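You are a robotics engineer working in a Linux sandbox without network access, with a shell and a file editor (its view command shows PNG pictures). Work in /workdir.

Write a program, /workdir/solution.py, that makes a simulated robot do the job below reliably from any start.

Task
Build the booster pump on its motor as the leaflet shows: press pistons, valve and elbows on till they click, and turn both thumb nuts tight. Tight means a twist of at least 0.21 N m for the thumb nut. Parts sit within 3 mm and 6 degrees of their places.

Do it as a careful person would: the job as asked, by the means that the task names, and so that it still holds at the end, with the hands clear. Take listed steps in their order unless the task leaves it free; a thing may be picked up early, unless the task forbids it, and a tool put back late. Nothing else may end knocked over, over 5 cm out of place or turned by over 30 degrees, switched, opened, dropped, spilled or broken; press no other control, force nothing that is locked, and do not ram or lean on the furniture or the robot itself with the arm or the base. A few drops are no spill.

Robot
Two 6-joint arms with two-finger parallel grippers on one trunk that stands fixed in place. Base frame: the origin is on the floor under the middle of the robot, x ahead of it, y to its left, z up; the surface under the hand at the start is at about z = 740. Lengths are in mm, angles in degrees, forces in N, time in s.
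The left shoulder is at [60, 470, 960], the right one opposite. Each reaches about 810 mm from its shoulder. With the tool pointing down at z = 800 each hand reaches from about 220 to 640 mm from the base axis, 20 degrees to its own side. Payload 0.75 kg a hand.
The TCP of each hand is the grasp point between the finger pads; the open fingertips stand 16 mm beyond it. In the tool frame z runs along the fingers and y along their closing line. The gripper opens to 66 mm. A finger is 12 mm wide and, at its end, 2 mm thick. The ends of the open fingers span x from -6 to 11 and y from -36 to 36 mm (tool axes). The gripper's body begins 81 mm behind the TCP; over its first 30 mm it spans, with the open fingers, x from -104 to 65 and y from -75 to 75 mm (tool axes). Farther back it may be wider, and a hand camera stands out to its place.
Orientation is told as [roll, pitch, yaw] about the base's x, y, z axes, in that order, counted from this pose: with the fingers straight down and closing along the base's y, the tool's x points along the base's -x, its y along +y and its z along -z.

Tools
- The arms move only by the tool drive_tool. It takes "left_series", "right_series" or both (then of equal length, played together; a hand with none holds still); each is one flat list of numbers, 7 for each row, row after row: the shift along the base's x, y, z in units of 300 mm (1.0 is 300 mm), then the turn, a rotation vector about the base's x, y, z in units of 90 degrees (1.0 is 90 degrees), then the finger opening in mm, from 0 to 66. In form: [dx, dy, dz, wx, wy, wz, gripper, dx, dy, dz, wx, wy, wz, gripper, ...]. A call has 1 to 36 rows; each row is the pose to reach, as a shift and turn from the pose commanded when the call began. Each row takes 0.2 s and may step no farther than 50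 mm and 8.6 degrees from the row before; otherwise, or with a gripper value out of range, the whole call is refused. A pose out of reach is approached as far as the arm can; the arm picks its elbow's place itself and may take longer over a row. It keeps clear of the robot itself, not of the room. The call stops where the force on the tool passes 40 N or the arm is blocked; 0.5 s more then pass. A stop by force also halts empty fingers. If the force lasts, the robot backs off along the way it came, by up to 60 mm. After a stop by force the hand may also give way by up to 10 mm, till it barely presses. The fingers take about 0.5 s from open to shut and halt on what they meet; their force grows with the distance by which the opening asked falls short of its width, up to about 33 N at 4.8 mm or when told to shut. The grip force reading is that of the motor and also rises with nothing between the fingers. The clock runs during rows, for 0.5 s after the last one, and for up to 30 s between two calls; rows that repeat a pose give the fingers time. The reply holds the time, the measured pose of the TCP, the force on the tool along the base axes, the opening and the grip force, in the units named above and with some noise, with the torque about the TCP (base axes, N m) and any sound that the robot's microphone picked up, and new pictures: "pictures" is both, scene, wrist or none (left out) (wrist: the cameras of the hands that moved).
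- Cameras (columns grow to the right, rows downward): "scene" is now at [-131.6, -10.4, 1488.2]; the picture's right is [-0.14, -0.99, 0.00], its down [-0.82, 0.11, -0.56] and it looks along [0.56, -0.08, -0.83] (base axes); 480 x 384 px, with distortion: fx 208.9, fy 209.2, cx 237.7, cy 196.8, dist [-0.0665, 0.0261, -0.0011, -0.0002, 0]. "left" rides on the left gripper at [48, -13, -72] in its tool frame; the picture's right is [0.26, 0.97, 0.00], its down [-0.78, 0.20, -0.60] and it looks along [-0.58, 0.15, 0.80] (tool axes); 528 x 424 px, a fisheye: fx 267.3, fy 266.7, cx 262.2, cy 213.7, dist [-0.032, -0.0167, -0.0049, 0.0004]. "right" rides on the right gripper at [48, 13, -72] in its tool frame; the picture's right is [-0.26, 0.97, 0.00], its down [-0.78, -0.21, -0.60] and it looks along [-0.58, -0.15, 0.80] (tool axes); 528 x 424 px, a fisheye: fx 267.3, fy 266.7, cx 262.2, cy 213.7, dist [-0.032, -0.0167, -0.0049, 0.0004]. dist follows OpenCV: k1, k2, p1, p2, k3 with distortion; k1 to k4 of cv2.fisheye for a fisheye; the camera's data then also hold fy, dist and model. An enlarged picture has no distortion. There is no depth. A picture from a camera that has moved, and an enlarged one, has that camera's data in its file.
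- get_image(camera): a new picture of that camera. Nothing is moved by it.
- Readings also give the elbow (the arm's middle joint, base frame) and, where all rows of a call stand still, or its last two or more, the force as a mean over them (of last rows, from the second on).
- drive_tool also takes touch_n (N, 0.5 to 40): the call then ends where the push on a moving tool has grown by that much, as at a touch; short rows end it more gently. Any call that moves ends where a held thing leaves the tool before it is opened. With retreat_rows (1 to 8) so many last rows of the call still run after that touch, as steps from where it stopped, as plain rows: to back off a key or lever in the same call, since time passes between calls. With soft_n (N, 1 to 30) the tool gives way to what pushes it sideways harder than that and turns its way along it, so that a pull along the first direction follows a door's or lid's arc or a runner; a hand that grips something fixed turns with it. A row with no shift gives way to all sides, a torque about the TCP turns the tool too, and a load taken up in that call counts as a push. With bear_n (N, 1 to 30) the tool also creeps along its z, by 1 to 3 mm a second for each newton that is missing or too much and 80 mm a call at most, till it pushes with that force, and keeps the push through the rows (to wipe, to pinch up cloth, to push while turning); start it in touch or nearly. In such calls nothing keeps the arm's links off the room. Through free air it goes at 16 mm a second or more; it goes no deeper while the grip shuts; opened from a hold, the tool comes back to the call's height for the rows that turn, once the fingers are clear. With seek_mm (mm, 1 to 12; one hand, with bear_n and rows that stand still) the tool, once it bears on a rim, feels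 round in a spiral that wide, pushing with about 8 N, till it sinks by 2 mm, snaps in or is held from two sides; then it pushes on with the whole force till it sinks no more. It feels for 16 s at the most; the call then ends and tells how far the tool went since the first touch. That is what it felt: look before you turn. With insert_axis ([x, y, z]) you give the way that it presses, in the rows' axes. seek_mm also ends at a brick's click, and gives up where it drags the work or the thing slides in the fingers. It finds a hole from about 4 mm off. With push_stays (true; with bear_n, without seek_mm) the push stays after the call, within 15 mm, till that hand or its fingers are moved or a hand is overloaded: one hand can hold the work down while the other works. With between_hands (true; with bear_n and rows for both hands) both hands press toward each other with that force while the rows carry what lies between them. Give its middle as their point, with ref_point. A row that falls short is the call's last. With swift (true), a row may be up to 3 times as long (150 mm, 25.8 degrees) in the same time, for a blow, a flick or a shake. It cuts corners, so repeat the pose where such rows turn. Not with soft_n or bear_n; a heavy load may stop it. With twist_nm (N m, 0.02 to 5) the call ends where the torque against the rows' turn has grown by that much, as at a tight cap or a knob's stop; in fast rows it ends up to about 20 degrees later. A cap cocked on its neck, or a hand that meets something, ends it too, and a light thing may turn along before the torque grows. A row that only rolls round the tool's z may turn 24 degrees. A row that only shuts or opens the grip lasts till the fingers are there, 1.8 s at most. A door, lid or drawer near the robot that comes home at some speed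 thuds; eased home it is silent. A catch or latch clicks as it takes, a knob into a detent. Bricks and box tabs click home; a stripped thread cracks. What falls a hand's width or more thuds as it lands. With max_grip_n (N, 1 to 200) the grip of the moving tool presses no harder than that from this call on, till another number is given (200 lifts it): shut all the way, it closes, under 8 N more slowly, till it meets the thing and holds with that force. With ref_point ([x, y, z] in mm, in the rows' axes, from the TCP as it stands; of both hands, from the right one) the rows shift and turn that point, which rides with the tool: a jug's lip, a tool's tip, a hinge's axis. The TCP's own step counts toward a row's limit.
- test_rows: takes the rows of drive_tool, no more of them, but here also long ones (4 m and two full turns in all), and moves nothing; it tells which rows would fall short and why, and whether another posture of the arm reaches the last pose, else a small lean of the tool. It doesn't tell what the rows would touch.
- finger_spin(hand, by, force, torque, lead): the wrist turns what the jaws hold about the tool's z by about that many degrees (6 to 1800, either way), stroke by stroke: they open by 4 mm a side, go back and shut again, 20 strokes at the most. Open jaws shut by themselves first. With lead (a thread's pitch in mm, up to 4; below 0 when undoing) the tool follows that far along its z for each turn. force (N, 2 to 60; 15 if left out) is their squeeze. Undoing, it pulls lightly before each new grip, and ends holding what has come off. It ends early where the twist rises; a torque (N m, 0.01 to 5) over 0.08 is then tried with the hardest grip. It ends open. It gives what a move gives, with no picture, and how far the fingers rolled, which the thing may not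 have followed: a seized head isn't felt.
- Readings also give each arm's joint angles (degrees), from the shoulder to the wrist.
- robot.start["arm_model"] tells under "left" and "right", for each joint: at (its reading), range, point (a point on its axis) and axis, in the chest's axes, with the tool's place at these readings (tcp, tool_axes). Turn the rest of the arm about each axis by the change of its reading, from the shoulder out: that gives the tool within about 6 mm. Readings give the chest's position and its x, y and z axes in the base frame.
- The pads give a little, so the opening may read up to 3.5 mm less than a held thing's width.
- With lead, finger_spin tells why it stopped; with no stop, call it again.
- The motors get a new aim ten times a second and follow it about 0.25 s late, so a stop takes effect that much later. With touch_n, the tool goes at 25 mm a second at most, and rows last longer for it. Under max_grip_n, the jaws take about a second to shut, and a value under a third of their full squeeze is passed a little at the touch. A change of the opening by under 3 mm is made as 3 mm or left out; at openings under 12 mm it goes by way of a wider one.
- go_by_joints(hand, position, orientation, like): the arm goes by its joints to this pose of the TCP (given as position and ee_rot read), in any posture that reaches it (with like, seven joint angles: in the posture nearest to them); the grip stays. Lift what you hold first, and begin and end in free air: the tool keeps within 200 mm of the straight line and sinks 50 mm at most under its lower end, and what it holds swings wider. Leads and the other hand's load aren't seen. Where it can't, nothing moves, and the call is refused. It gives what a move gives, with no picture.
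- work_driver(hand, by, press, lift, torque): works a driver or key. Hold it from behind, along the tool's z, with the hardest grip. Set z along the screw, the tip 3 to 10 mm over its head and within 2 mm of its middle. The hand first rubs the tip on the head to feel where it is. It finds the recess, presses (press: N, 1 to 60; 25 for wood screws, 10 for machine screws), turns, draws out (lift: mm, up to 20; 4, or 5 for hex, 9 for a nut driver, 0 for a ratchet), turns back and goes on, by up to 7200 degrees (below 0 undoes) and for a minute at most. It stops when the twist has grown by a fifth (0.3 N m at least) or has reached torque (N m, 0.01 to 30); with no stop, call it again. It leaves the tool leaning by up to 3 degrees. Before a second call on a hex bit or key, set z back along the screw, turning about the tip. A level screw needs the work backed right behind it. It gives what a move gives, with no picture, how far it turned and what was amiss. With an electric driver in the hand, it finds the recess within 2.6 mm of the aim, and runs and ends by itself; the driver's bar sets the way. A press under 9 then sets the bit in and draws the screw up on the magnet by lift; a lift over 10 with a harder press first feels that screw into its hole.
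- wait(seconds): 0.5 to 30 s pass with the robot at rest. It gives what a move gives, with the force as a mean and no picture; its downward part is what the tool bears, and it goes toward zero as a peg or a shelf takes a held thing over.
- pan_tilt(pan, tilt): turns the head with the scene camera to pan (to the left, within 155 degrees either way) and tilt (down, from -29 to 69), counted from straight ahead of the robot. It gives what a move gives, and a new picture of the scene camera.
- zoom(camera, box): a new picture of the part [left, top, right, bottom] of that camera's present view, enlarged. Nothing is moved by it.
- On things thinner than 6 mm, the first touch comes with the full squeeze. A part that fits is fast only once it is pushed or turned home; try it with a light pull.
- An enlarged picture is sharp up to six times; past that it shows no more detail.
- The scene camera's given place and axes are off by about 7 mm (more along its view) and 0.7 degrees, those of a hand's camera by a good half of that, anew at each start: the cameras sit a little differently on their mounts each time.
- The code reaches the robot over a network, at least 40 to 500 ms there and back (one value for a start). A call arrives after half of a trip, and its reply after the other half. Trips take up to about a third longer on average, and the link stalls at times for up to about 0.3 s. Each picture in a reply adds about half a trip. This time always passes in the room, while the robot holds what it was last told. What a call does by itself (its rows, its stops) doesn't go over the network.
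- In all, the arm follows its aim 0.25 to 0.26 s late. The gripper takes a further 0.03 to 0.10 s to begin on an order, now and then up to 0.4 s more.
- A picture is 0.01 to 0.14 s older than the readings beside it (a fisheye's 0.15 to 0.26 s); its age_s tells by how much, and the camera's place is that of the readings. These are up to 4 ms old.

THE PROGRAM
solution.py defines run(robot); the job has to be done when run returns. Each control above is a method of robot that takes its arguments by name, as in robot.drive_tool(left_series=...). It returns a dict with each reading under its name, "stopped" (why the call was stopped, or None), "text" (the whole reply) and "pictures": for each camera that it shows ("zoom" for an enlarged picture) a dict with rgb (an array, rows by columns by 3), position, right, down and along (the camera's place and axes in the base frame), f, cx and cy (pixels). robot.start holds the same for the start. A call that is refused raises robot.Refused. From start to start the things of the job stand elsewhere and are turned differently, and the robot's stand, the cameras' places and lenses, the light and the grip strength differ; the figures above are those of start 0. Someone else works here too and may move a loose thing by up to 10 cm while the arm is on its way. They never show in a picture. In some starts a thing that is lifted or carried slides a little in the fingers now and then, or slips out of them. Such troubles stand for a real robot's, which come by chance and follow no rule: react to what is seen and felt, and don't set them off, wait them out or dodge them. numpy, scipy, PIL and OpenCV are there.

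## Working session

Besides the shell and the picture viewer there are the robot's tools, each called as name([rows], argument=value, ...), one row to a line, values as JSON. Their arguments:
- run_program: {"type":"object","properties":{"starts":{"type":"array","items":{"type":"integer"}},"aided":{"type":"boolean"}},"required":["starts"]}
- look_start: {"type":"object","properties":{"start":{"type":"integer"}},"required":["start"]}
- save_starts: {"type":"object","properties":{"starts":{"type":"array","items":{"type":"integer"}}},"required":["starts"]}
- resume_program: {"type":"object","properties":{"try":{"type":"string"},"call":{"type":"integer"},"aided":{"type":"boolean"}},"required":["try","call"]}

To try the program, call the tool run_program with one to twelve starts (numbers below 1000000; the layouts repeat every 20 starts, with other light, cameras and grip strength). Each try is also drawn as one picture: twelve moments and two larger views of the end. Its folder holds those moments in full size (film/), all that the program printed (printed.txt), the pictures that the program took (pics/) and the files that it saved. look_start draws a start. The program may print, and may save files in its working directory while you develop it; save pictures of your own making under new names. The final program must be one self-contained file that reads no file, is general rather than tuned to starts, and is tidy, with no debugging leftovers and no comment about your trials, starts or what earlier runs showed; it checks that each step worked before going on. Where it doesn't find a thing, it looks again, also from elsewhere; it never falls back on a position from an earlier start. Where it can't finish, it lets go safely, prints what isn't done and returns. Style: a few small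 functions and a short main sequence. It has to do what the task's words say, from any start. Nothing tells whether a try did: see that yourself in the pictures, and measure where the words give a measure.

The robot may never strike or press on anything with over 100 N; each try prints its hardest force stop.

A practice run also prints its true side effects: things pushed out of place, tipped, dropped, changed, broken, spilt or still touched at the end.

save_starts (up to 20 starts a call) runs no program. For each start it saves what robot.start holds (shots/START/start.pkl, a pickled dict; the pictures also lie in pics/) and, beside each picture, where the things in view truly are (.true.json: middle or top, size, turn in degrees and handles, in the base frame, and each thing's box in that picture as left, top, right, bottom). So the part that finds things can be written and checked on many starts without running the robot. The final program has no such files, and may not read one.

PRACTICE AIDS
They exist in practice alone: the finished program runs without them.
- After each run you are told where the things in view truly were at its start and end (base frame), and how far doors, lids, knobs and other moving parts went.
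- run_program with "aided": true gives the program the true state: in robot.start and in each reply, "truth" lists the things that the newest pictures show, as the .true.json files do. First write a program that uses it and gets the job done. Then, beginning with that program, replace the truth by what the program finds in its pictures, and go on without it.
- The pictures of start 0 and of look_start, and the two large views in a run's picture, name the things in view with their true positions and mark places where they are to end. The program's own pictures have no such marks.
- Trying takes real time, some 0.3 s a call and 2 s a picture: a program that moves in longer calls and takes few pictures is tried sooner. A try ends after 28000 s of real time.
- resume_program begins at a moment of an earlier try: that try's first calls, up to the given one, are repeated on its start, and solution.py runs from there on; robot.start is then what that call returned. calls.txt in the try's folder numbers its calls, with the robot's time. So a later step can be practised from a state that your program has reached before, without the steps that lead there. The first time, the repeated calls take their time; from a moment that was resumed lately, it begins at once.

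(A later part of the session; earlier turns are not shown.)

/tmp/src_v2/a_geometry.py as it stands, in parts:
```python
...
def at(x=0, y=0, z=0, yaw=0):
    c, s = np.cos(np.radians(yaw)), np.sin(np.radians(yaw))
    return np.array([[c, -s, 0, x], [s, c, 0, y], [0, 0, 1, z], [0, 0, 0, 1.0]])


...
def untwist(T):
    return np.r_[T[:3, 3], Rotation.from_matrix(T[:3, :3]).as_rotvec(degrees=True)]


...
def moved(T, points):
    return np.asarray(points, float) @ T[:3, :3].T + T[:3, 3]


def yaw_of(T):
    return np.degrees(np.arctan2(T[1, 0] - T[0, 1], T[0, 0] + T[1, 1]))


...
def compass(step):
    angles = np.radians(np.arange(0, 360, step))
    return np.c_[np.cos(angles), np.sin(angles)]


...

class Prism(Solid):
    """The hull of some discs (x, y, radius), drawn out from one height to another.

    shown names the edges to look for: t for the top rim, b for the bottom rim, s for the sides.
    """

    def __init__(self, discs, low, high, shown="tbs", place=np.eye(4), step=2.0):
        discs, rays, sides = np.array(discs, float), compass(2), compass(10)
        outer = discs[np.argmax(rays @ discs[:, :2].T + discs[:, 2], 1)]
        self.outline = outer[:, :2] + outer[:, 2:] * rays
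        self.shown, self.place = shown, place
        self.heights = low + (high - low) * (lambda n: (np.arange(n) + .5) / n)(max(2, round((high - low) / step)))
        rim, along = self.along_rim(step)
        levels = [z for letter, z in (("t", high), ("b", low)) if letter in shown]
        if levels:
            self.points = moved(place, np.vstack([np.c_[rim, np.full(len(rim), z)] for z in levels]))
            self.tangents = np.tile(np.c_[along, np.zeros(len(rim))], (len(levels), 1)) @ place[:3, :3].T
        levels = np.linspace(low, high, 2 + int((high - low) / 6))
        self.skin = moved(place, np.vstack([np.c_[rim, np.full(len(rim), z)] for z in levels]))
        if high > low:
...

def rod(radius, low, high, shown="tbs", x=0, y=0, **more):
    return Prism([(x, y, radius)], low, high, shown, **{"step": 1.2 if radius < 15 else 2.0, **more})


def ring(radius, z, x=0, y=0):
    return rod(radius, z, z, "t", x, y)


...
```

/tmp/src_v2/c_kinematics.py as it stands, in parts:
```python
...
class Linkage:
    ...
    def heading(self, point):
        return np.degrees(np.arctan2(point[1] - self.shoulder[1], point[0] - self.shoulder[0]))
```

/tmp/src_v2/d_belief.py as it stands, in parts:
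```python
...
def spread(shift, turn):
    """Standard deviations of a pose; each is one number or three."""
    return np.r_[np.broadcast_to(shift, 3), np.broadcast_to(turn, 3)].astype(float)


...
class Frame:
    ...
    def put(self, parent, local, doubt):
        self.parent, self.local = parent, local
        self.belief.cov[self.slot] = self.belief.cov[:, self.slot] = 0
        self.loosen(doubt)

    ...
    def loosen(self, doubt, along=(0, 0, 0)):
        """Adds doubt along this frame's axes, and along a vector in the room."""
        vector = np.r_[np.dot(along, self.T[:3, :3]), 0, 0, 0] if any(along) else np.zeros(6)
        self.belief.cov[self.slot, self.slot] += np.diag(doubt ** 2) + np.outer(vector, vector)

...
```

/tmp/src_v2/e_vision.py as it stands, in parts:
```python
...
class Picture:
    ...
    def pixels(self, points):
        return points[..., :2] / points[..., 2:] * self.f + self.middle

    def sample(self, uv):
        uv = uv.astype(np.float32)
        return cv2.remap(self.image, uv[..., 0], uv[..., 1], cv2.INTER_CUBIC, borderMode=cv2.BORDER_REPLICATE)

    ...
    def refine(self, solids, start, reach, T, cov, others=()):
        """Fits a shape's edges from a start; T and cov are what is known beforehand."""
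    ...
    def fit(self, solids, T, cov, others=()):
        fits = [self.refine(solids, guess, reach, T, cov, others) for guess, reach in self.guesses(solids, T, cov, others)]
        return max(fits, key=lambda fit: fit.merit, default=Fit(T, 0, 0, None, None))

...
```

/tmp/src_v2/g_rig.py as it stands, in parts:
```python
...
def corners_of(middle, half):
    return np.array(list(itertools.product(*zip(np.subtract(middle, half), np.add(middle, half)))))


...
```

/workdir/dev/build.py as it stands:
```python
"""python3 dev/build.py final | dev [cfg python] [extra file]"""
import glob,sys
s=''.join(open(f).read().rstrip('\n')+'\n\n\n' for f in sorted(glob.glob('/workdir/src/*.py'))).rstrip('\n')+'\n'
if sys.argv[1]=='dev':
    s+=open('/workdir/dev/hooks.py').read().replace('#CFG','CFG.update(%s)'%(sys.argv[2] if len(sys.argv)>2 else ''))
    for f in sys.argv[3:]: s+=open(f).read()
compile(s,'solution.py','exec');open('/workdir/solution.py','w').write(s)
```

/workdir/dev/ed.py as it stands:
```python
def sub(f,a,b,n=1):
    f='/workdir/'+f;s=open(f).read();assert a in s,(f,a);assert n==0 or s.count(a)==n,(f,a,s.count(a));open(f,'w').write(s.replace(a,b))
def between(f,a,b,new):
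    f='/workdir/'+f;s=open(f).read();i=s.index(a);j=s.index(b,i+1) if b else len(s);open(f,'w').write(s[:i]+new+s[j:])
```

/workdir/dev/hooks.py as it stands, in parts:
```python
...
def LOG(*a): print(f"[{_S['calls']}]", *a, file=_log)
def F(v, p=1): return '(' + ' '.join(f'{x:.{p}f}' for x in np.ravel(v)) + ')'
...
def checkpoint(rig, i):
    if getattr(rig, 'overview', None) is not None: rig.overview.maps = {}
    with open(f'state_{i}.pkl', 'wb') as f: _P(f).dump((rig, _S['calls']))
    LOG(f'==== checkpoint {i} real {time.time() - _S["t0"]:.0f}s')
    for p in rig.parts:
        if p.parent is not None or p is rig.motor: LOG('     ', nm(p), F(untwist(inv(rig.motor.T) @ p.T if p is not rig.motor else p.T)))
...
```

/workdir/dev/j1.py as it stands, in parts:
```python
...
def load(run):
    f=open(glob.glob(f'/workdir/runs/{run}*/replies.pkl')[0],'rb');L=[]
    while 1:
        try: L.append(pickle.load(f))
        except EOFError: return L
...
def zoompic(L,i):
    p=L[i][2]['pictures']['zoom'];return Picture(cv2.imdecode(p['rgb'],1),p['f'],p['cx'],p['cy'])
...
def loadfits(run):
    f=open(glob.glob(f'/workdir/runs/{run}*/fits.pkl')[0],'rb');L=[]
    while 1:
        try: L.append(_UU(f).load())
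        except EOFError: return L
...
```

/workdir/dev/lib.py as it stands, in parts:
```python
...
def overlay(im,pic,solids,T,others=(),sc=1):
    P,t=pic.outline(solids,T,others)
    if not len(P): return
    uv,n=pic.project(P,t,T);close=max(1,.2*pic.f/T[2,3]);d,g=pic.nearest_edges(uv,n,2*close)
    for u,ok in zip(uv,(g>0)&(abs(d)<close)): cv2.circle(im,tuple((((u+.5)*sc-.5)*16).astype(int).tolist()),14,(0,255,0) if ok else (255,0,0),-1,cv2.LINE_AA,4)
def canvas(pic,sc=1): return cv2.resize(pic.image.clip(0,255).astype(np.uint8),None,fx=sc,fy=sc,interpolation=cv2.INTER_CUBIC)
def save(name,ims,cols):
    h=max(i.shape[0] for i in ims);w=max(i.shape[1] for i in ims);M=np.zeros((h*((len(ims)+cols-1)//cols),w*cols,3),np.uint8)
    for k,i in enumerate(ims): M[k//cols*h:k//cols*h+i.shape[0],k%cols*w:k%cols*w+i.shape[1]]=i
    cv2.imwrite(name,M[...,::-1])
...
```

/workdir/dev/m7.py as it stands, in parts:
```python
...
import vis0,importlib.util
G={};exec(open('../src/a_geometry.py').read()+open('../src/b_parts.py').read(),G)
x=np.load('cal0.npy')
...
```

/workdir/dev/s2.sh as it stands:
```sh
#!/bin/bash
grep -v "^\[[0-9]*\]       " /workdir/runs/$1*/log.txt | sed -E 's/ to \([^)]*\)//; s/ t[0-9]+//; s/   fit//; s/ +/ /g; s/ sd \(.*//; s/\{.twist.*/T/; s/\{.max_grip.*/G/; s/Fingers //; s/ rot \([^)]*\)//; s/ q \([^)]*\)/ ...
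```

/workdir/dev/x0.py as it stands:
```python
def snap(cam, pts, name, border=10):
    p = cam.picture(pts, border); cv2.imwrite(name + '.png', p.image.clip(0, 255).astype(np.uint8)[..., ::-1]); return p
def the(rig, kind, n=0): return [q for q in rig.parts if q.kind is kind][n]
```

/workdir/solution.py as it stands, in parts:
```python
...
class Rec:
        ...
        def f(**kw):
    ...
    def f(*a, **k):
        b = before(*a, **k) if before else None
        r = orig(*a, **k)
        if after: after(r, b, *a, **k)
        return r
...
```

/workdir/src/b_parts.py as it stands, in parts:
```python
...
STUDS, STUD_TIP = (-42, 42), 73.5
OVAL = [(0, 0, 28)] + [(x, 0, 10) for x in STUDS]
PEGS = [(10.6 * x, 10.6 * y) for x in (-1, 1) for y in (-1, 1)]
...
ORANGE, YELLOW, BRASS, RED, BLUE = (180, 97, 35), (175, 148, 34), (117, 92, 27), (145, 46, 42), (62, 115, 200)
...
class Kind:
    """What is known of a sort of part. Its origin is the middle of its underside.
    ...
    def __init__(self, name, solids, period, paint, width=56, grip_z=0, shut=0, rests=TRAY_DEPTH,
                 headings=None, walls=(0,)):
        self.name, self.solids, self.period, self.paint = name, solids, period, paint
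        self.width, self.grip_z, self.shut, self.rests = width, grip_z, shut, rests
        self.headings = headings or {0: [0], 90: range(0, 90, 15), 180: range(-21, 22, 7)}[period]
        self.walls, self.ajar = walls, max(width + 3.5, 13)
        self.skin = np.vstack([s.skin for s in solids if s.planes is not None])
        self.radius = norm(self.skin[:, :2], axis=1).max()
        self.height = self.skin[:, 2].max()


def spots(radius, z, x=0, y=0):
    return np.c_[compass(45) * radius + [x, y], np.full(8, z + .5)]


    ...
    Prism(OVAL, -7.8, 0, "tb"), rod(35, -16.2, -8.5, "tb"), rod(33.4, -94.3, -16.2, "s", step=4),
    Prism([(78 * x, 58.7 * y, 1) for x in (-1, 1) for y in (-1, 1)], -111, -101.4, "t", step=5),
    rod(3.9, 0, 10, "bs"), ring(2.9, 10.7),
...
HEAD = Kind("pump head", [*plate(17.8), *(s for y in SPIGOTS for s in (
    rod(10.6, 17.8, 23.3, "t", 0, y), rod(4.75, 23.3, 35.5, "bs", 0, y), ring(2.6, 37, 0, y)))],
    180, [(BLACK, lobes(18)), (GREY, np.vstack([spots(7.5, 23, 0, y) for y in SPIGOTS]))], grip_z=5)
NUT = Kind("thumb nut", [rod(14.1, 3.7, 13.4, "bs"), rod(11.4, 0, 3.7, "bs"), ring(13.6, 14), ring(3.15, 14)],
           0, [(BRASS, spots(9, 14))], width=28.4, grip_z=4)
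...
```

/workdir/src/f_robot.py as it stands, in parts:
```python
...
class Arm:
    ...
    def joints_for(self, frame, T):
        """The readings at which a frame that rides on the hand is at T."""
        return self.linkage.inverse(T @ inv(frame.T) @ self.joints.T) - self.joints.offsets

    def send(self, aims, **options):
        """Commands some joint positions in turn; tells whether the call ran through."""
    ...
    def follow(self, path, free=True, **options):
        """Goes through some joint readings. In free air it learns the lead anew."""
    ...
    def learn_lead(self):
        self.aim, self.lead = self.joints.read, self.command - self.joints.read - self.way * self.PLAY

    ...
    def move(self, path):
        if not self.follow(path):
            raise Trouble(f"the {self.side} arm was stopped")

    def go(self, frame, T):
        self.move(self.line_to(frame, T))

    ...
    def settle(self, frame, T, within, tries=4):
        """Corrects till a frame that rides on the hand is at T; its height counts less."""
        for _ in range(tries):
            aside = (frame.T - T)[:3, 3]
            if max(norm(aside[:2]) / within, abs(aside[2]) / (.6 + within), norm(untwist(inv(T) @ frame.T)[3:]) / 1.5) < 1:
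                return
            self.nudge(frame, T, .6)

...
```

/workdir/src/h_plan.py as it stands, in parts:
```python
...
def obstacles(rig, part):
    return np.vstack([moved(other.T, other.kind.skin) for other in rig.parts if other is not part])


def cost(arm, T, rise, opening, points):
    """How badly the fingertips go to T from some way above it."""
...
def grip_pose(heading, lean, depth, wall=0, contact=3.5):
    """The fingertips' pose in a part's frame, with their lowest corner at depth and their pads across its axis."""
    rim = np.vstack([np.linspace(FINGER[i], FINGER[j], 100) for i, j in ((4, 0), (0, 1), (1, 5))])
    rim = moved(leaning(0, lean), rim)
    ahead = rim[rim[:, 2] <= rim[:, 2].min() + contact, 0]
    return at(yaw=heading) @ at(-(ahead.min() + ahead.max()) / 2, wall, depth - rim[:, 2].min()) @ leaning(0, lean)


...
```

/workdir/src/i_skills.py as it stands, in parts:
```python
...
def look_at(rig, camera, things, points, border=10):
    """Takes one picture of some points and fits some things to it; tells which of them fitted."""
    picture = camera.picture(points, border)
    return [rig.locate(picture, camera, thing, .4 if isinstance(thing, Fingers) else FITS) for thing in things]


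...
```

```bash
cd /workdir/dev && python3 - <<'EOF'
from ed import *
sub('src/a_geometry.py','''class Prism(Solid):
    """The hull of some discs (x, y, radius), drawn out from one height to another.

    shown names the edges to look for: t for the top rim, b for the bottom rim, s for the sides.
    """

    def __init__(self, discs, low, high, shown="tbs", place=np.eye(4), step=2.0):
        discs, rays, sides = np.array(discs, float), compass(2), compass(10)
        outer = discs[np.argmax(rays @ discs[:, :2].T + discs[:, 2], 1)]
        self.outline = outer[:, :2] + outer[:, 2:] * rays
        self.shown, self.place = shown, place
''','''class Prism(Solid):
    """An outline drawn out from one height to another.

    shown names the edges to look for: t for the top rim, b for the bottom rim, s for the sides.
    """

    def __init__(self, outline, low, high, shown="tbs", place=np.eye(4), step=2.0):
        self.outline, self.shown, self.place, sides = outline, shown, place, compass(10)
''')
sub('src/a_geometry.py','''def rod(radius, low, high, shown="tbs", x=0, y=0, **more):
    return Prism([(x, y, radius)], low''','''def rounded(discs):
    """The outline round some discs (x, y, radius)."""
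    discs, rays = np.array(discs, float), compass(2)
    outer = discs[np.argmax(rays @ discs[:, :2].T + discs[:, 2], 1)]
    return outer[:, :2] + outer[:, 2:] * rays


def rod(radius, low, high, shown="tbs", x=0, y=0, **more):
    return Prism(rounded([(x, y, radius)]), low''')
sub('src/b_parts.py','OVAL = [(0, 0, 28)] + [(x, 0, 10) for x in STUDS]','OVAL = rounded([(0, 0, 28)] + [(x, 0, 10) for x in STUDS])\nFLUTED = compass(11.25) * np.tile([1, .945], 16)[:, None]')
sub('src/b_parts.py','Prism([(78 * x, 58.7 * y, 1) for x in (-1, 1) for y in (-1, 1)],','Prism(rounded([(78 * x, 58.7 * y, 1) for x in (-1, 1) for y in (-1, 1)]),')
between('src/b_parts.py','NUT = ','ELBOW = ','''NUT = Kind("thumb nut", [Prism(14.5 * FLUTED, 3.7, 13.4, "bs", step=1.1), rod(11.4, 0, 3.7, "bs"),
                         Prism(14 * FLUTED, 14, 14, "t", step=1.1), ring(3.15, 14)],
           22.5, [(BRASS, spots(9, 14))], width=28.4, grip_z=4)
''')
sub('src/b_parts.py','{0: [0], 90: range(0, 90, 15), 180: range(-21, 22, 7)}[period]','{90: range(0, 90, 15), 180: range(-21, 22, 7)}.get(period, [0])')
EOF
cat > /tmp/a.py <<'EOF'
import sys;sys.path.insert(0,'/workdir/dev')
from j1 import *
ims=[]
def nut(R=14.5,zl=3.7,zt=13.4,rt=14,rh=11.4,rb=3.15): return [Prism(R*FLUTED,zl,zt,"bs",step=1.1),rod(rh,0,zl,"bs"),Prism(rt*FLUTED,14,14,"t",step=1.1),ring(rb,14)]
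D=[]
for run,base in (('031',598),('032',641)):
  L=load(run)
  for n,k,T,sh,oth in loadfits(run):
    if k is NUT and n<690:
        p=zoompic(L,n-base);f=p.fit(NUT.solids,T,np.diag(spread(1,(2,2,8))**2),oth);print(n,round(sh,2),round(f.share,2),untwist(inv(T)@f.T));D.append((p,f.T,oth))
        if n in (604,617,654,655): im=canvas(p);overlay(im,p,NUT.solids,f.T,oth);ims.append(im[60:470,90:440])
save('/tmp/m.jpg',ims,4)
def sc(**k):
    s=nut(**k);return round(np.mean([p.refine(s,T,4,T,np.diag(spread(.5,(1,1,2))**2),o).share for p,T,o in D]),3)
for k,vs in dict(zl=(3,3.4,3.7,4,4.4),zt=(13,13.4),rt=(13.7,13.85,14,14.15),rh=(11,11.4,11.8),rb=(3.05,3.15,3.25)).items(): print(k,[(v,sc(**{k:v})) for v in vs])
EOF
python3 /tmp/a.py
```

```text
602 0.53 0.61 [ 0.35  0.32  0.1   1.56 -1.27  8.51]
604 0.54 0.59 [ 0.01 -0.21  0.69  1.74 -1.39  8.77]
614 0.54 0.58 [-0.08 -0.81  0.88  1.51 -0.6  11.29]
617 0.61 0.54 [ 0.27  0.59 -0.36  0.86 -0.72  3.6 ]
632 0.51 0.58 [-0.18 -0.28  0.72  2.24  0.06 -9.19]
636 0.52 0.58 [-0.15 -0.4   0.64  1.52 -0.05 -9.63]
640 0.55 0.59 [-0.26 -0.96  0.96  1.23  0.04 -9.46]
641 0.54 0.58 [ 0.19 -0.5   0.33 -1.6   0.12  5.44]
654 0.54 0.53 [ 0.15 -0.01 -0.03 -0.73 -0.15  0.28]
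655 0.47 0.56 [-0.15 -0.38  0.15 -1.49 -0.55  0.36]
665 0.5 0.48 [ 0.05 -0.1  -0.06 -0.68  0.12  2.37]
666 0.49 0.57 [ 0.71 -0.15 -0.27 -1.21 -0.65  6.32]
676 0.49 0.49 [-0.01  0.06  0.06  0.34 -0.52 -2.58]
677 0.51 0.55 [ 0.45  0.14 -0.12  0.28 -0.73 -2.52]
687 0.41 0.52 [-0.11 -1.09 -0.01 -1.14 -0.23 -2.1 ]
688 0.47 0.53 [ 0.45  0.23 -0.21  0.68 -0.35  7.94]
zl [(3, np.float64(0.544)), (3.4, np.float64(0.552)), (3.7, np.float64(0.548)), (4, np.float64(0.55)), (4.4, np.float64(0.562))]
zt [(13, np.float64(0.545)), (13.4, np.float64(0.548))]
rt [(13.7, np.float64(0.474)), (13.85, np.float64(0.517)), (14, np.float64(0.548)), (14.15, np.float64(0.548))]
rh [(11, np.float64(0.56)), (11.4, np.float64(0.548)), (11.8, np.float64(0.535))]
rb [(3.05, np.float64(0.539)), (3.15, np.float64(0.548)), (3.25, np.float64(0.533))]
```

View /tmp/m.jpg

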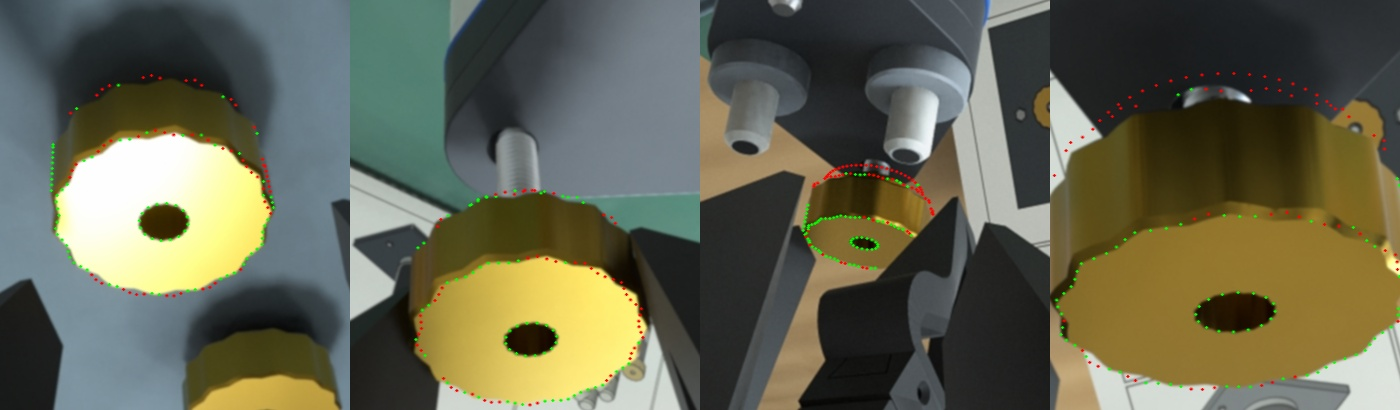

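```bash
cd /workdir && cat > /tmp/a.py <<'EOF'
import sys;sys.path.insert(0,'/workdir/dev')
from j1 import *
L=load('030');Fs=[f for f in loadfits('030') if f[1] is NUT]
n,k,T,sh,oth=Fs[1];pic=zoompic(L,n-598);out=[]
for a in np.arange(0,360,1):
    d=np.array([np.cos(np.radians(a)),np.sin(np.radians(a))]);r=np.arange(11,16,.02)
    v=pic.sample(pic.pixels(moved(T,np.c_[np.outer(r,d),np.full(len(r),14)]))[None])[0][:,1]
    out.append(r[np.argmin(np.diff(v))])
s=abs(np.fft.rfft(out))/180;N=8+s[8:].argmax();print(N,s[N],s[0]/2)
ims=[]
def nut(R=14.5,zl=4.6,zt=13.4,rt=14,rh=10.4,rb=3.15,v=.945,hb=0):
    FL=compass(180/N)[:2*N]*np.tile([1,v],N)[:,None]
    return [Prism(R*FL,zl,zt,"bs",step=1.1),rod(rh,hb,zl,"bs"),Prism(rt*FL,14,14,"t",step=1.1),ring(rb,14)]
D=[]
for run,base in (('030',598),('031',598),('032',641)):
  L=load(run)
  for n,k,T,sh,oth in loadfits(run):
    if k is NUT and n<680 and run!='030':
        p=zoompic(L,n-base);f=p.fit(nut(),T,np.diag(spread(1,(2,2,8))**2),oth);print(n,round(sh,2),round(f.share,2),untwist(inv(T)@f.T));D.append((p,f.T,oth))
        if n in (604,617,654,655): im=canvas(p);overlay(im,p,nut(),f.T,oth);ims.append(im[60:470,90:440])
save('/tmp/m.jpg',ims,4)
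def sc(**k):
    s=nut(**k);return float(round(np.mean([p.refine(s,T,4,T,np.diag(spread(.5,(1,1,2))**2),o).share for p,T,o in D]),3))
for k,vs in dict(zl=(4,4.3,4.6,4.9,5.3),rt=(13.85,14,14.15),rh=(9,9.5,10,10.4,11),hb=(0,.5,1),rb=(3.05,3.15,3.25),v=(.93,.945,.96)).items(): print(k,[(v,sc(**{k:v})) for v in vs])
EOF
python3 /tmp/a.py
```

```text
14 0.33485692287592944 13.832722222222163
602 0.53 0.99 [ -0.05  -0.29   0.37  -0.13  -0.12 -10.69]
604 0.54 0.99 [ -0.35  -0.91   0.96  -0.01  -0.16 -10.71]
614 0.54 0.94 [ -0.36  -1.77   1.28  -0.64  -0.13 -10.5 ]
617 0.61 0.98 [ -0.38  -1.73   1.25  -0.64  -0.07 -10.63]
632 0.51 0.96 [-0.33 -1.1   0.98  0.07 -0.05 16.47]
636 0.52 0.94 [-0.34 -1.31  0.99 -0.59 -0.09 -9.02]
640 0.55 0.9 [-0.48 -1.92  1.37 -0.97  0.09 -8.85]
641 0.54 0.73 [ 0.05 -0.23  0.06 -0.69  0.24 -8.17]
654 0.54 0.74 [ 0.09 -0.12 -0.07 -0.59  0.08 -8.76]
655 0.47 0.88 [ 0.22 -0.06 -0.16 -0.58  0.15 -9.23]
665 0.5 0.67 [ 0.04 -0.05 -0.04 -0.47 -0.02 -4.01]
666 0.49 0.89 [ 0.46 -0.06 -0.25 -0.62  0.05 -3.94]
676 0.49 0.76 [ 0.18 -0.17 -0.09 -0.52  0.11  6.52]
677 0.51 0.83 [-0.05 -0.12  0.02 -0.57  0.1   6.11]
zl [(4, 0.768), (4.3, 0.861), (4.6, 0.866), (4.9, 0.772), (5.3, 0.707)]
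rt [(13.85, 0.87), (14, 0.866), (14.15, 0.837)]
rh [(9, 0.911), (9.5, 0.895), (10, 0.884), (10.4, 0.866), (11, 0.832)]
hb [(0, 0.866), (0.5, 0.884), (1, 0.907)]
rb [(3.05, 0.866), (3.15, 0.866), (3.25, 0.866)]
v [(0.93, 0.856), (0.945, 0.866), (0.96, 0.848)]
```

View /tmp/m.jpg

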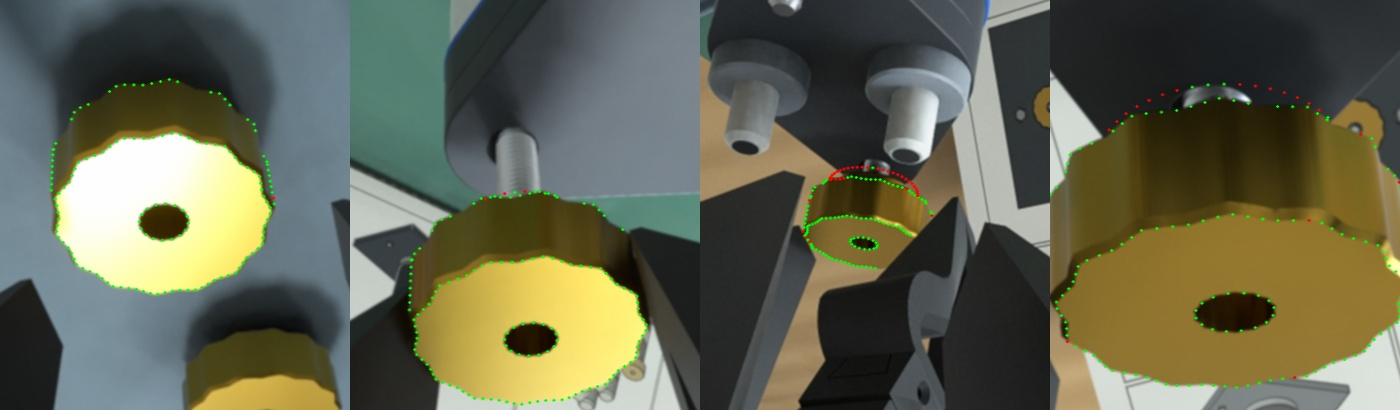

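```bash
cd /workdir/dev && python3 - <<'EOF'
from ed import *
sub('src/b_parts.py','compass(11.25) * np.tile([1, .945], 16)[:, None]','compass(360 / 28) * np.tile([1, .945], 14)[:, None]')
between('src/b_parts.py','NUT = ','ELBOW = ','''NUT = Kind("thumb nut", [Prism(14.5 * FLUTED, 4.45, 13.4, "bs", step=1.1), rod(8.5, 0, 4.45, ""),
                         Prism(13.93 * FLUTED, 14, 14, "t", step=1.1), ring(3.15, 14)],
           360 / 14, [(BRASS, spots(9, 14))], width=28.4, grip_z=4)
''')
EOF
python3 -c "
from lib import *;print(len(FLUTED))"
cd ..; cat > dev/x1.py <<'EOF'
def sweep(rig, arm, nut, centre, lean):
    grip, points = grip_pose(0, lean, 5), obstacles(rig, nut)
    headings = arm.linkage.heading(centre) + np.arange(150, -151, -10)
    free = [cost(arm, at(*centre, h) @ grip, 13, 42, points) < 9 for h in headings]
    return max(([h for h, _ in run] for ok, run in itertools.groupby(zip(headings, free), key=lambda each: each[1]) if ok), key=len, default=[])
def extra(rig):
    arm=rig.right;nut=the(rig,NUT);head=the(rig,HEAD);support=rig.motor;lean=30;fingers=arm.fingers
    nut.put(support,at(42,0,64.6),spread((.2,.2,.5),(.3,.3,8)))
    hs=sweep(rig,arm,nut,nut.T[:3,3],lean);grip=grip_pose(0,lean,5)
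    def P(h,dz=0): return at(*nut.T[:3,3]+[0,0,dz],h)@grip
    def arc(a,b,dz=0,step=6.5): return [arm.joints_for(fingers,P(h,dz)) for h in np.linspace(a,b,int(abs(a-b)/step)+2)[1:]]
    here=hs[len(hs)//2]
    arm.go(fingers,at(z=25)@fingers.T);arm.go(fingers,P(here,25));arm.go(fingers,P(here));
    for k in range(24):
        arm.move(arc(here,hs[0]))
        support.loosen(spread((.3,.3,0),(0,0,.2)));nut.loosen(spread((0,0,.15),(0,0,8)))
        look_at(rig,arm.camera,[nut,head],moved(nut.T,corners_of((0,0,0),(24,24,14))))
        LOG('nut',F(nut.local[:3,3]),'motor',F(untwist(support.T)))
        if nut.local[2,3]<58.9: break
        arm.settle(fingers,P(hs[0]),1.2)
        arm.opening=0;arm.send([arm.command]*2,max_grip_n=6)
        ok=arm.follow(arc(hs[0],hs[-1],-1.5),free=False,twist_nm=.2)
        here=yaw_of(fingers.T@inv(grip));nut.local=nut.local@at(z=-(hs[0]-here)%360/360-1,yaw=here-hs[0]) if 0 else nut.local@at(z=-((hs[0]-here)%360)/360,yaw=here-hs[0])
        LOG('stroke',k,ok,F(hs[0]-here),F((fingers.T-P(here))[:3,3]))
        arm.grip(42);arm.learn_lead()
        if not ok: break
    rig.x=dict(here=here,hs=hs);checkpoint(rig,14)
EOF
python3 dev/build.py dev "stop=12,resume=('031_start0',13)" dev/x0.py dev/x1.py
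```

```text
28
```

resume_program(try="031_start0", call=641)

```text
start 0: the program ran to its end; ended at 1374 s after 201 calls; force stops 0; side effects: none; picture: runs/034_start0/film.png
truly, at the start (base frame, mm): pump motor middle [400.0, 9.0, 832.0], turned -31.0 degrees; cam bearing middle [345.0, -252.0, 750.0], turned 2.0 degrees; wobble plate middle [484.0, -285.0, 752.0], turned 2.0 degrees; drive housing middle [312.0, 335.0, 754.0], turned 1.0 degrees; diaphragm middle [314.0, 231.0, 756.0], turned 1.0 degrees; valve plate middle [438.0, 337.0, 754.0], turned 1.0 degrees; head gasket middle [440.0, 233.0, 753.0], turned 1.0 degrees; pump head middle [452.0, -212.0, 762.0], turned 2.0 degrees; piston middle [293.0, -202.0, 749.0], turned -88.0 degrees; piston middle [295.0, -254.0, 749.0], turned -88.0 degrees; piston middle [297.0, -306.0, 749.0], turned -88.0 degrees; piston middle [299.0, -358.0, 749.0], turned -88.0 degrees; outlet valve middle [343.0, -200.0, 750.0], turned -88.0 degrees; thumb nut middle [347.0, -304.0, 751.0], turned 92.0 degrees; pump elbow middle [410.0, -293.0, 761.0], turned -88.0 degrees; thumb nut middle [349.0, -356.0, 751.0], turned 92.0 degrees
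truly, at the end (base frame, mm): pump motor middle [400.0, 9.0, 832.0], turned -31.0 degrees; drive housing middle [400.0, 9.0, 862.0], turned -31.0 degrees; diaphragm middle [400.0, 9.0, 876.0], turned -31.0 degrees; valve plate middle [400.0, 9.0, 885.0], turned -31.0 degrees; head gasket middle [401.0, 9.0, 892.0], turned -31.0 degrees; pump head middle [400.0, 9.0, 911.0], turned -31.0 degrees; thumb nut middle [347.0, -304.0, 751.0], turned 92.0 degrees; pump elbow middle [410.0, -293.0, 761.0], turned -88.0 degrees; thumb nut middle [436.0, -13.0, 918.0], turned -166.0 degrees; pump elbow middle [442.0, -350.0, 761.0], turned -88.0 degrees; pump leaflet middle [683.0, 62.0, 873.0], turned -92.0 degrees; pump fittings tray middle [394.0, -277.0, 748.0], turned -88.0 degrees; pump plate tray middle [374.0, 286.0, 748.0], turned -89.0 degrees
```

```bash
cd /workdir && dev/s2.sh 034 | grep -v "n1 err\|n[12][0-9] .*g 4" | head -24;  dev/s2.sh 034 | grep  " T$\|\] nut\|STOP\|BAD\|====" | tail -n +7 | cut -c1-100
```

```text
[641] ==== checkpoint 12 real 1s
[642] R n3 err (-0.3 0.3 -7.5) F (0.1 0.1 -2.9) M (0.07 -0.05 0.02) g 41.8 
[643] R n5 err (0.1 0.3 2.7) F (2.8 5.8 -0.2) M (-0.13 -0.01 -0.04) g 41.8 
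[644] R n4 err (1.4 0.7 9.5) F (0.3 -0.1 2.1) M (-0.08 0.07 -0.01) g 41.8 
[646] p646 right thumb nut ok sh 0.91 me 0.90 n 140 d (-0.1 -0.2 1.2 0.0 0.2 5.9)
[646] p646 right pump head ok sh 0.70 me 0.67 n 165 d (-0.6 -0.2 1.1 -0.1 0.1 -0.1)
[646] nut (42.1 0.1 64.4) motor (403.7 14.9 851.0 0.0 -0.2 -30.8)
[651] R n2 tips (438.6 -4.1 923.2) F (-0.9 0.3 0.6) M (0.11 -0.04 -0.03) g 27.7 G
[653] R n19 tips (441.7 -6.6 925.2) F (-5.3 -9.6 0.9) M (0.11 0.06 0.09) g 26.6 T
[653] stroke 0 True (119.4) (-0.7 0.4 2.5)
[654] R n3 tips (443.4 -6.6 926.3) F (-0.4 -1.3 0.0) M (-0.06 0.09 -0.08) g 41.8 
[657] p657 right thumb nut ok sh 0.94 me 0.92 n 140 d (-0.4 -0.5 1.1 0.0 0.0 -8.6)
[657] p657 right pump head ok sh 0.74 me 0.73 n 161 d (-0.1 -0.4 0.6 -0.1 0.1 -0.1)
[657] nut (42.2 0.1 64.1) motor (403.6 14.8 851.1 0.0 -0.2 -30.9)
[662] R n2 tips (439.4 -6.2 920.7) F (3.8 3.4 0.7) M (0.05 0.08 0.00) g 28.1 G
[664] R n19 tips (441.8 -6.9 925.3) F (-4.5 -7.1 -5.0) M (0.10 0.01 0.06) g 26.6 T
[664] stroke 1 True (119.0) (-0.5 0.2 3.0)
[665] R n3 tips (444.2 -5.1 931.5) F (-3.2 -4.7 -1.1) M (0.10 -0.06 0.04) g 41.4 
[668] p668 right thumb nut ok sh 0.95 me 0.94 n 139 d (-0.3 -0.4 0.8 0.0 0.0 10.0)
[668] p668 right pump head ok sh 0.74 me 0.73 n 159 d (-0.1 -0.3 0.3 -0.1 0.0 -0.2)
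[668] nut (42.2 0.1 63.8) motor (403.5 14.8 851.1 0.0 -0.2 -31.0)
[673] R n2 tips (438.7 -4.4 922.3) F (2.8 1.5 -0.4) M (-0.03 0.03 0.04) g 28.5 G
[675] R n19 tips (442.2 -7.0 923.0) F (-4.5 -7.2 -2.2) M (0.17 0.01 0.10) g 28.5 T
[675] stroke 2 True (119.6) (-0.0 0.2 0.9)
[675] R n19 tips (442.2 -7.0 923.0) F (-4.5 -7.2 -2.2) M (0.17 0.01 0.10) g 28.5 T
[679] nut (42.3 0.2 63.5) motor (403.5 14.7 851.1 0.0 -0.2 -30.9)
[686] R n19 tips (441.5 -6.9 921.4) F (-4.4 -7.1 -4.6) M (0.11 -0.04 0.07) g 26.6 T
[690] nut (42.3 0.2 63.2) motor (403.5 14.6 851.1 -0.0 -0.2 -30.9)
[697] R n19 tips (442.5 -7.1 920.9) F (-3.1 -6.8 -1.6) M (0.10 0.01 0.09) g 28.9 T
[701] nut (42.3 0.2 62.9) motor (403.5 14.6 851.1 -0.0 -0.2 -30.9)
[708] R n19 tips (441.7 -7.0 917.8) F (-3.1 -6.6 -3.9) M (0.19 0.00 0.10) g 27.0 T
[712] nut (42.3 0.2 62.6) motor (403.5 14.5 851.1 -0.0 -0.2 -30.9)
[719] R n19 tips (443.4 -7.0 922.6) F (-4.7 -8.3 -2.6) M (0.20 0.03 0.11) g 28.5 T
[723] nut (42.3 0.2 62.3) motor (403.5 14.6 851.1 -0.0 -0.2 -31.0)
[730] R n19 tips (441.5 -6.8 920.3) F (-2.9 -6.9 -0.4) M (0.13 0.07 0.09) g 26.6 T
[734] nut (42.3 0.2 62.0) motor (403.5 14.6 851.1 -0.0 -0.2 -31.0)
[741] R n19 tips (441.2 -6.6 920.4) F (-4.3 -7.6 -0.4) M (0.19 0.00 0.05) g 28.5 T
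[745] nut (42.3 0.2 61.7) motor (403.5 14.5 851.2 -0.0 -0.2 -31.0)
[752] R n19 tips (442.6 -7.0 920.6) F (-1.8 -7.6 -3.0) M (0.20 0.02 0.09) g 26.6 T
[756] nut (42.3 0.2 61.4) motor (403.5 14.5 851.2 -0.0 -0.2 -31.0)
[763] R n19 tips (441.2 -6.8 918.7) F (-4.1 -6.2 -2.7) M (0.14 -0.02 0.08) g 27.0 T
[767] nut (42.3 0.2 61.1) motor (403.5 14.5 851.2 -0.0 -0.2 -31.0)
[772] R n19 tips (441.2 -6.8 917.0) F (-2.9 -6.0 -2.3) M (0.13 -0.01 0.08) g 27.0 T
[776] nut (42.4 0.2 60.7) motor (403.6 14.4 851.2 -0.0 -0.2 -30.9)
[783] R n19 tips (442.2 -6.8 920.6) F (-4.6 -6.7 -0.1) M (0.18 0.01 0.09) g 28.1 T
[787] nut (42.4 0.2 60.4) motor (403.5 14.4 851.2 -0.0 -0.2 -30.9)
[794] R n19 tips (440.8 -6.5 919.8) F (-3.7 -7.8 -4.6) M (0.14 0.04 0.08) g 26.6 T
[798] nut (42.4 0.2 60.1) motor (403.4 14.4 851.2 -0.0 -0.2 -30.9)
[805] R n19 tips (442.0 -6.9 920.6) F (-5.4 -7.6 -1.5) M (0.13 0.04 0.08) g 28.5 T
[809] nut (42.4 0.2 59.8) motor (403.4 14.5 851.2 -0.0 -0.2 -30.9)
[816] R n19 tips (439.6 -6.3 919.6) F (-4.1 -6.8 -4.1) M (0.11 -0.01 0.11) g 26.6 T
[820] nut (42.4 0.3 59.5) motor (403.4 14.4 851.2 -0.0 -0.2 -30.9)
[827] R n19 tips (442.2 -6.7 918.7) F (-4.2 -7.5 -1.7) M (0.14 0.03 0.09) g 28.9 T
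[831] nut (42.4 0.3 59.2) motor (403.4 14.4 851.2 -0.0 -0.2 -30.9)
[838] R n19 tips (441.1 -6.5 916.8) F (-3.8 -5.2 -0.4) M (0.17 0.01 0.07) g 27.0 T
[842] nut (42.4 0.3 58.8) motor (403.4 14.2 851.2 -0.0 -0.2 -30.8)
[842] ==== checkpoint 14 real 1557s
```

```bash
cd /workdir
cat > dev/x1.py <<'EOF'
def extra(rig):
    arm=rig.right;nut=the(rig,NUT);head=the(rig,HEAD);support=rig.motor;lean=30;fingers=arm.fingers
    hs=rig.x['hs'];grip=grip_pose(0,lean,5);here=hs[0]
    def P(h,dz=0): return at(*nut.T[:3,3]+[0,0,dz],h)@grip
    def arc(a,b,dz=0,step=6.5): return [arm.joints_for(fingers,P(h,dz)) for h in np.linspace(a,b,int(abs(a-b)/step)+2)[1:]]
    def peek():
        nut.loosen(spread((0,0,.15),(0,0,8)));look_at(rig,arm.camera,[nut,head],moved(nut.T,corners_of((0,0,0),(24,24,14))))
        LOG('nut',F(nut.local[:3,3]),F(yaw_of(nut.local)%(360/14)),'motor',F(untwist(support.T)))
    for k in range(5):
        arm.settle(fingers,P(hs[0]),1.2)
        arm.opening=0;arm.send([arm.command]*2,max_grip_n=6)
        S=np.linspace(hs[0],hs[-1],4)
        for a,b in zip(S,S[1:]): arm.follow(arc(a,b,-1.5),free=False)
        arm.grip(42);arm.learn_lead();arm.move(arc(hs[-1],hs[0]));peek()
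    checkpoint(rig,15)
    arm.settle(fingers,P(hs[0]),1.2)
    arm.opening=0;arm.send([arm.command]*2,max_grip_n=200)
    S=np.linspace(hs[0],hs[-1],21)
    for i,(a,b) in enumerate(zip(S,S[1:])):
        arm.follow(arc(a,b,-1.5),free=False);LOG('turn',F(hs[0]-yaw_of(fingers.T@inv(grip))))
        if i%4==3: peek()
    arm.grip(42)
EOF
python3 dev/build.py dev "stop=12,resume=('034_start0',14)" dev/x0.py dev/x1.py
```

```text
(no output)
```

resume_program(try="034_start0", call=842)

```text
start 0: the program ran to its end; ended at 1533 s after 91 calls; force stops 0; side effects: none; picture: runs/035_start0/film.png
truly, at the start (base frame, mm): pump motor middle [400.0, 9.0, 832.0], turned -31.0 degrees; cam bearing middle [345.0, -252.0, 750.0], turned 2.0 degrees; wobble plate middle [484.0, -285.0, 752.0], turned 2.0 degrees; drive housing middle [312.0, 335.0, 754.0], turned 1.0 degrees; diaphragm middle [314.0, 231.0, 756.0], turned 1.0 degrees; valve plate middle [438.0, 337.0, 754.0], turned 1.0 degrees; head gasket middle [440.0, 233.0, 753.0], turned 1.0 degrees; pump head middle [452.0, -212.0, 762.0], turned 2.0 degrees; piston middle [293.0, -202.0, 749.0], turned -88.0 degrees; piston middle [295.0, -254.0, 749.0], turned -88.0 degrees; piston middle [297.0, -306.0, 749.0], turned -88.0 degrees; piston middle [299.0, -358.0, 749.0], turned -88.0 degrees; outlet valve middle [343.0, -200.0, 750.0], turned -88.0 degrees; thumb nut middle [347.0, -304.0, 751.0], turned 92.0 degrees; pump elbow middle [410.0, -293.0, 761.0], turned -88.0 degrees; thumb nut middle [349.0, -356.0, 751.0], turned 92.0 degrees
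truly, at the end (base frame, mm): pump motor middle [401.0, 9.0, 832.0], turned -32.0 degrees; drive housing middle [400.0, 9.0, 862.0], turned -32.0 degrees; diaphragm middle [400.0, 9.0, 876.0], turned -32.0 degrees; valve plate middle [400.0, 9.0, 885.0], turned -32.0 degrees; head gasket middle [401.0, 8.0, 892.0], turned -32.0 degrees; pump head middle [400.0, 8.0, 911.0], turned -32.0 degrees; thumb nut middle [347.0, -304.0, 751.0], turned 92.0 degrees; pump elbow middle [410.0, -293.0, 761.0], turned -88.0 degrees; thumb nut middle [436.0, -13.0, 918.0], turned 10.0 degrees; pump elbow middle [442.0, -350.0, 761.0], turned -88.0 degrees; pump leaflet middle [683.0, 62.0, 873.0], turned -92.0 degrees; pump fittings tray middle [394.0, -277.0, 748.0], turned -88.0 degrees; pump plate tray middle [374.0, 286.0, 748.0], turned -89.0 degrees
```

```bash
cd /workdir && dev/s2.sh 035 | grep -v "n1 err\|n[12][0-9] .*g 4\|pump head ok\|thumb nut ok" | sed -E 's/tips \([^)]*\) //' | awk '/ turn /{printf " %s\n",$3;next} /R n1 /{printf "%s",$0;next}1' | cut -c1-100
```

```text
[842] ==== checkpoint 12 real 1418s
[847] R n2 F (4.3 2.8 1.6) M (-0.12 0.11 0.08) g 28.5 G
[848] R n7 F (6.2 6.8 -0.3) M (0.00 0.13 0.03) g 28.5 
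[849] R n7 F (-1.4 -2.4 0.4) M (0.12 -0.01 0.02) g 28.9 
[850] R n7 F (-3.1 -6.0 -0.5) M (0.15 0.03 0.08) g 28.9 
[851] R n3 F (-2.1 -4.5 -0.5) M (0.08 -0.02 0.07) g 41.8 
[854] nut (42.4 0.3 58.6) (9.9) motor (403.4 14.3 851.2 -0.0 -0.2 -30.8)
[859] R n2 F (-4.0 -3.2 0.2) M (0.08 -0.05 -0.06) g 27.7 G
[860] R n7 F (4.8 5.9 0.8) M (-0.03 0.13 0.17) g 27.0 
[861] R n7 F (-3.8 -4.9 -1.7) M (0.11 0.02 0.02) g 27.7 
[862] R n7 F (-1.4 -4.5 0.4) M (0.16 -0.02 0.05) g 28.1 
[863] R n3 F (-3.1 -6.1 -1.2) M (0.08 -0.10 0.06) g 42.2 
[866] nut (42.4 0.3 58.5) (1.7) motor (403.4 14.4 851.2 -0.0 -0.2 -30.8)
[871] R n2 F (-3.7 -2.2 0.0) M (0.06 -0.01 -0.02) g 27.4 G
[872] R n7 F (4.2 5.0 -0.4) M (-0.08 0.17 -0.02) g 27.0 
[873] R n7 F (-4.1 -5.3 0.5) M (0.14 0.02 0.00) g 27.7 
[874] R n7 F (-2.4 -6.0 0.0) M (0.12 -0.01 0.06) g 28.5 
[875] R n3 F (-0.6 -2.2 -0.3) M (0.05 0.04 0.07) g 42.2 
[878] nut (42.4 0.3 58.5) (0.5) motor (403.4 14.4 851.2 -0.0 -0.2 -30.8)
[883] R n2 F (3.7 3.2 0.5) M (0.01 0.06 0.07) g 27.0 G
[884] R n7 F (3.6 3.9 1.2) M (-0.06 0.18 0.00) g 27.4 
[885] R n7 F (-4.4 -4.6 -3.1) M (0.09 0.01 0.02) g 28.1 
[886] R n7 F (-3.1 -5.7 -2.0) M (0.05 -0.02 0.05) g 28.5 
[887] R n3 F (-3.1 -5.4 -0.3) M (0.05 -0.06 0.06) g 42.2 
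[890] nut (42.4 0.3 58.5) (23.7) motor (403.4 14.4 851.2 -0.0 -0.2 -30.8)
[895] R n2 F (2.9 2.5 0.0) M (-0.03 0.00 0.01) g 26.6 G
[896] R n7 F (4.2 5.3 -0.2) M (-0.05 0.09 -0.02) g 27.4 
[897] R n7 F (-2.4 -4.2 0.7) M (0.13 0.01 0.05) g 28.1 
[898] R n7 F (-2.6 -6.4 -1.8) M (0.04 0.01 0.08) g 28.5 
[899] R n3 F (-1.7 -5.5 -0.3) M (0.02 0.01 0.01) g 42.2 
[902] nut (42.4 0.3 58.5) (23.0) motor (403.4 14.4 851.2 -0.0 -0.2 -30.8)
[902] ==== checkpoint 15 real 1778s
[907] R n2 F (3.5 3.4 -0.4) M (0.07 0.20 0.10) g 25.8 G
[908] R n1 F (2.9 1.5 2.2) M (0.06 0.31 0.33) g 25.8  (5.0)
[909] R n1 F (3.2 1.7 2.4) M (-0.09 0.44 0.34) g 26.2  (11.1)
[910] R n1 F (3.3 2.1 2.0) M (-0.08 0.42 0.43) g 26.2  (16.6)
[911] R n1 F (3.6 1.4 2.1) M (-0.04 0.40 0.49) g 26.2  (22.2)
[912] nut (42.4 0.3 58.4) (2.0) motor (403.4 14.3 851.2 -0.0 -0.2 -30.9)
[913] R n1 F (3.4 3.4 0.6) M (-0.02 0.38 0.56) g 26.2  (27.6)
[914] R n1 F (5.3 3.5 0.6) M (-0.02 0.34 0.56) g 26.2  (33.3)
[915] R n1 F (5.3 5.9 -0.5) M (-0.04 0.31 0.49) g 27.4  (39.6)
[916] R n1 F (5.3 4.9 0.3) M (-0.03 0.32 0.38) g 27.7  (46.2)
[917] nut (42.5 0.3 58.5) (17.8) motor (403.4 14.3 851.2 -0.0 -0.2 -31.0)
[918] R n1 F (4.5 4.5 -0.8) M (-0.07 0.30 0.27) g 28.1  (52.7)
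[919] R n1 F (3.7 5.4 -0.2) M (-0.10 0.21 0.15) g 27.7  (58.8)
[920] R n1 F (1.7 1.2 -3.1) M (0.21 0.02 -0.01) g 27.4  (65.7)
[921] R n1 F (0.3 -1.4 -3.3) M (0.15 -0.05 -0.11) g 26.6  (71.8)
[922] nut (42.5 0.3 58.6) (17.6) motor (403.4 14.2 851.2 -0.0 -0.2 -31.1)
[923] R n1 F (-2.6 -4.7 -1.8) M (0.16 0.22 0.33) g 25.8  (76.5)
[924] R n1 F (-4.1 -7.6 0.0) M (0.16 0.18 0.65) g 26.6  (81.0)
[925] R n1 F (-5.7 -9.2 -0.2) M (0.10 0.15 0.57) g 27.0  (86.7)
[926] R n1 F (-6.7 -11.2 0.9) M (0.07 0.17 0.53) g 27.7  (92.9)
[927] nut (42.5 0.3 58.7) (16.4) motor (403.5 14.3 851.2 -0.0 -0.2 -31.1)
[928] R n1 F (-7.2 -10.6 0.0) M (-0.04 0.13 0.06) g 27.7  (99.8)
[929] R n1 F (-8.1 -10.5 -0.5) M (0.08 0.08 0.07) g 26.2  (106.8)
[930] R n1 F (-8.7 -10.0 0.1) M (0.07 0.07 0.17) g 25.8  (112.1)
[931] R n1 F (-9.1 -11.0 -0.1) M (0.09 0.16 0.31) g 25.5  (117.2)
[932] p932 right thumb nut BAD sh 0.08 me 0.08 n 110 d (0.3 0.2 0.2 0.0 -0.0 0.6)
[932] p932 right pump head BAD sh 0.14 me 0.14 n 178 d (-0.1 0.1 0.0 -0.0 -0.0 -0.0)
[932] nut (42.5 0.3 58.7) (16.4) motor (403.5 14.3 851.2 -0.0 -0.2 -31.1)
[933] R n3 F (-2.6 -4.4 0.3) M (-0.05 0.08 -0.10) g 42.6 
```

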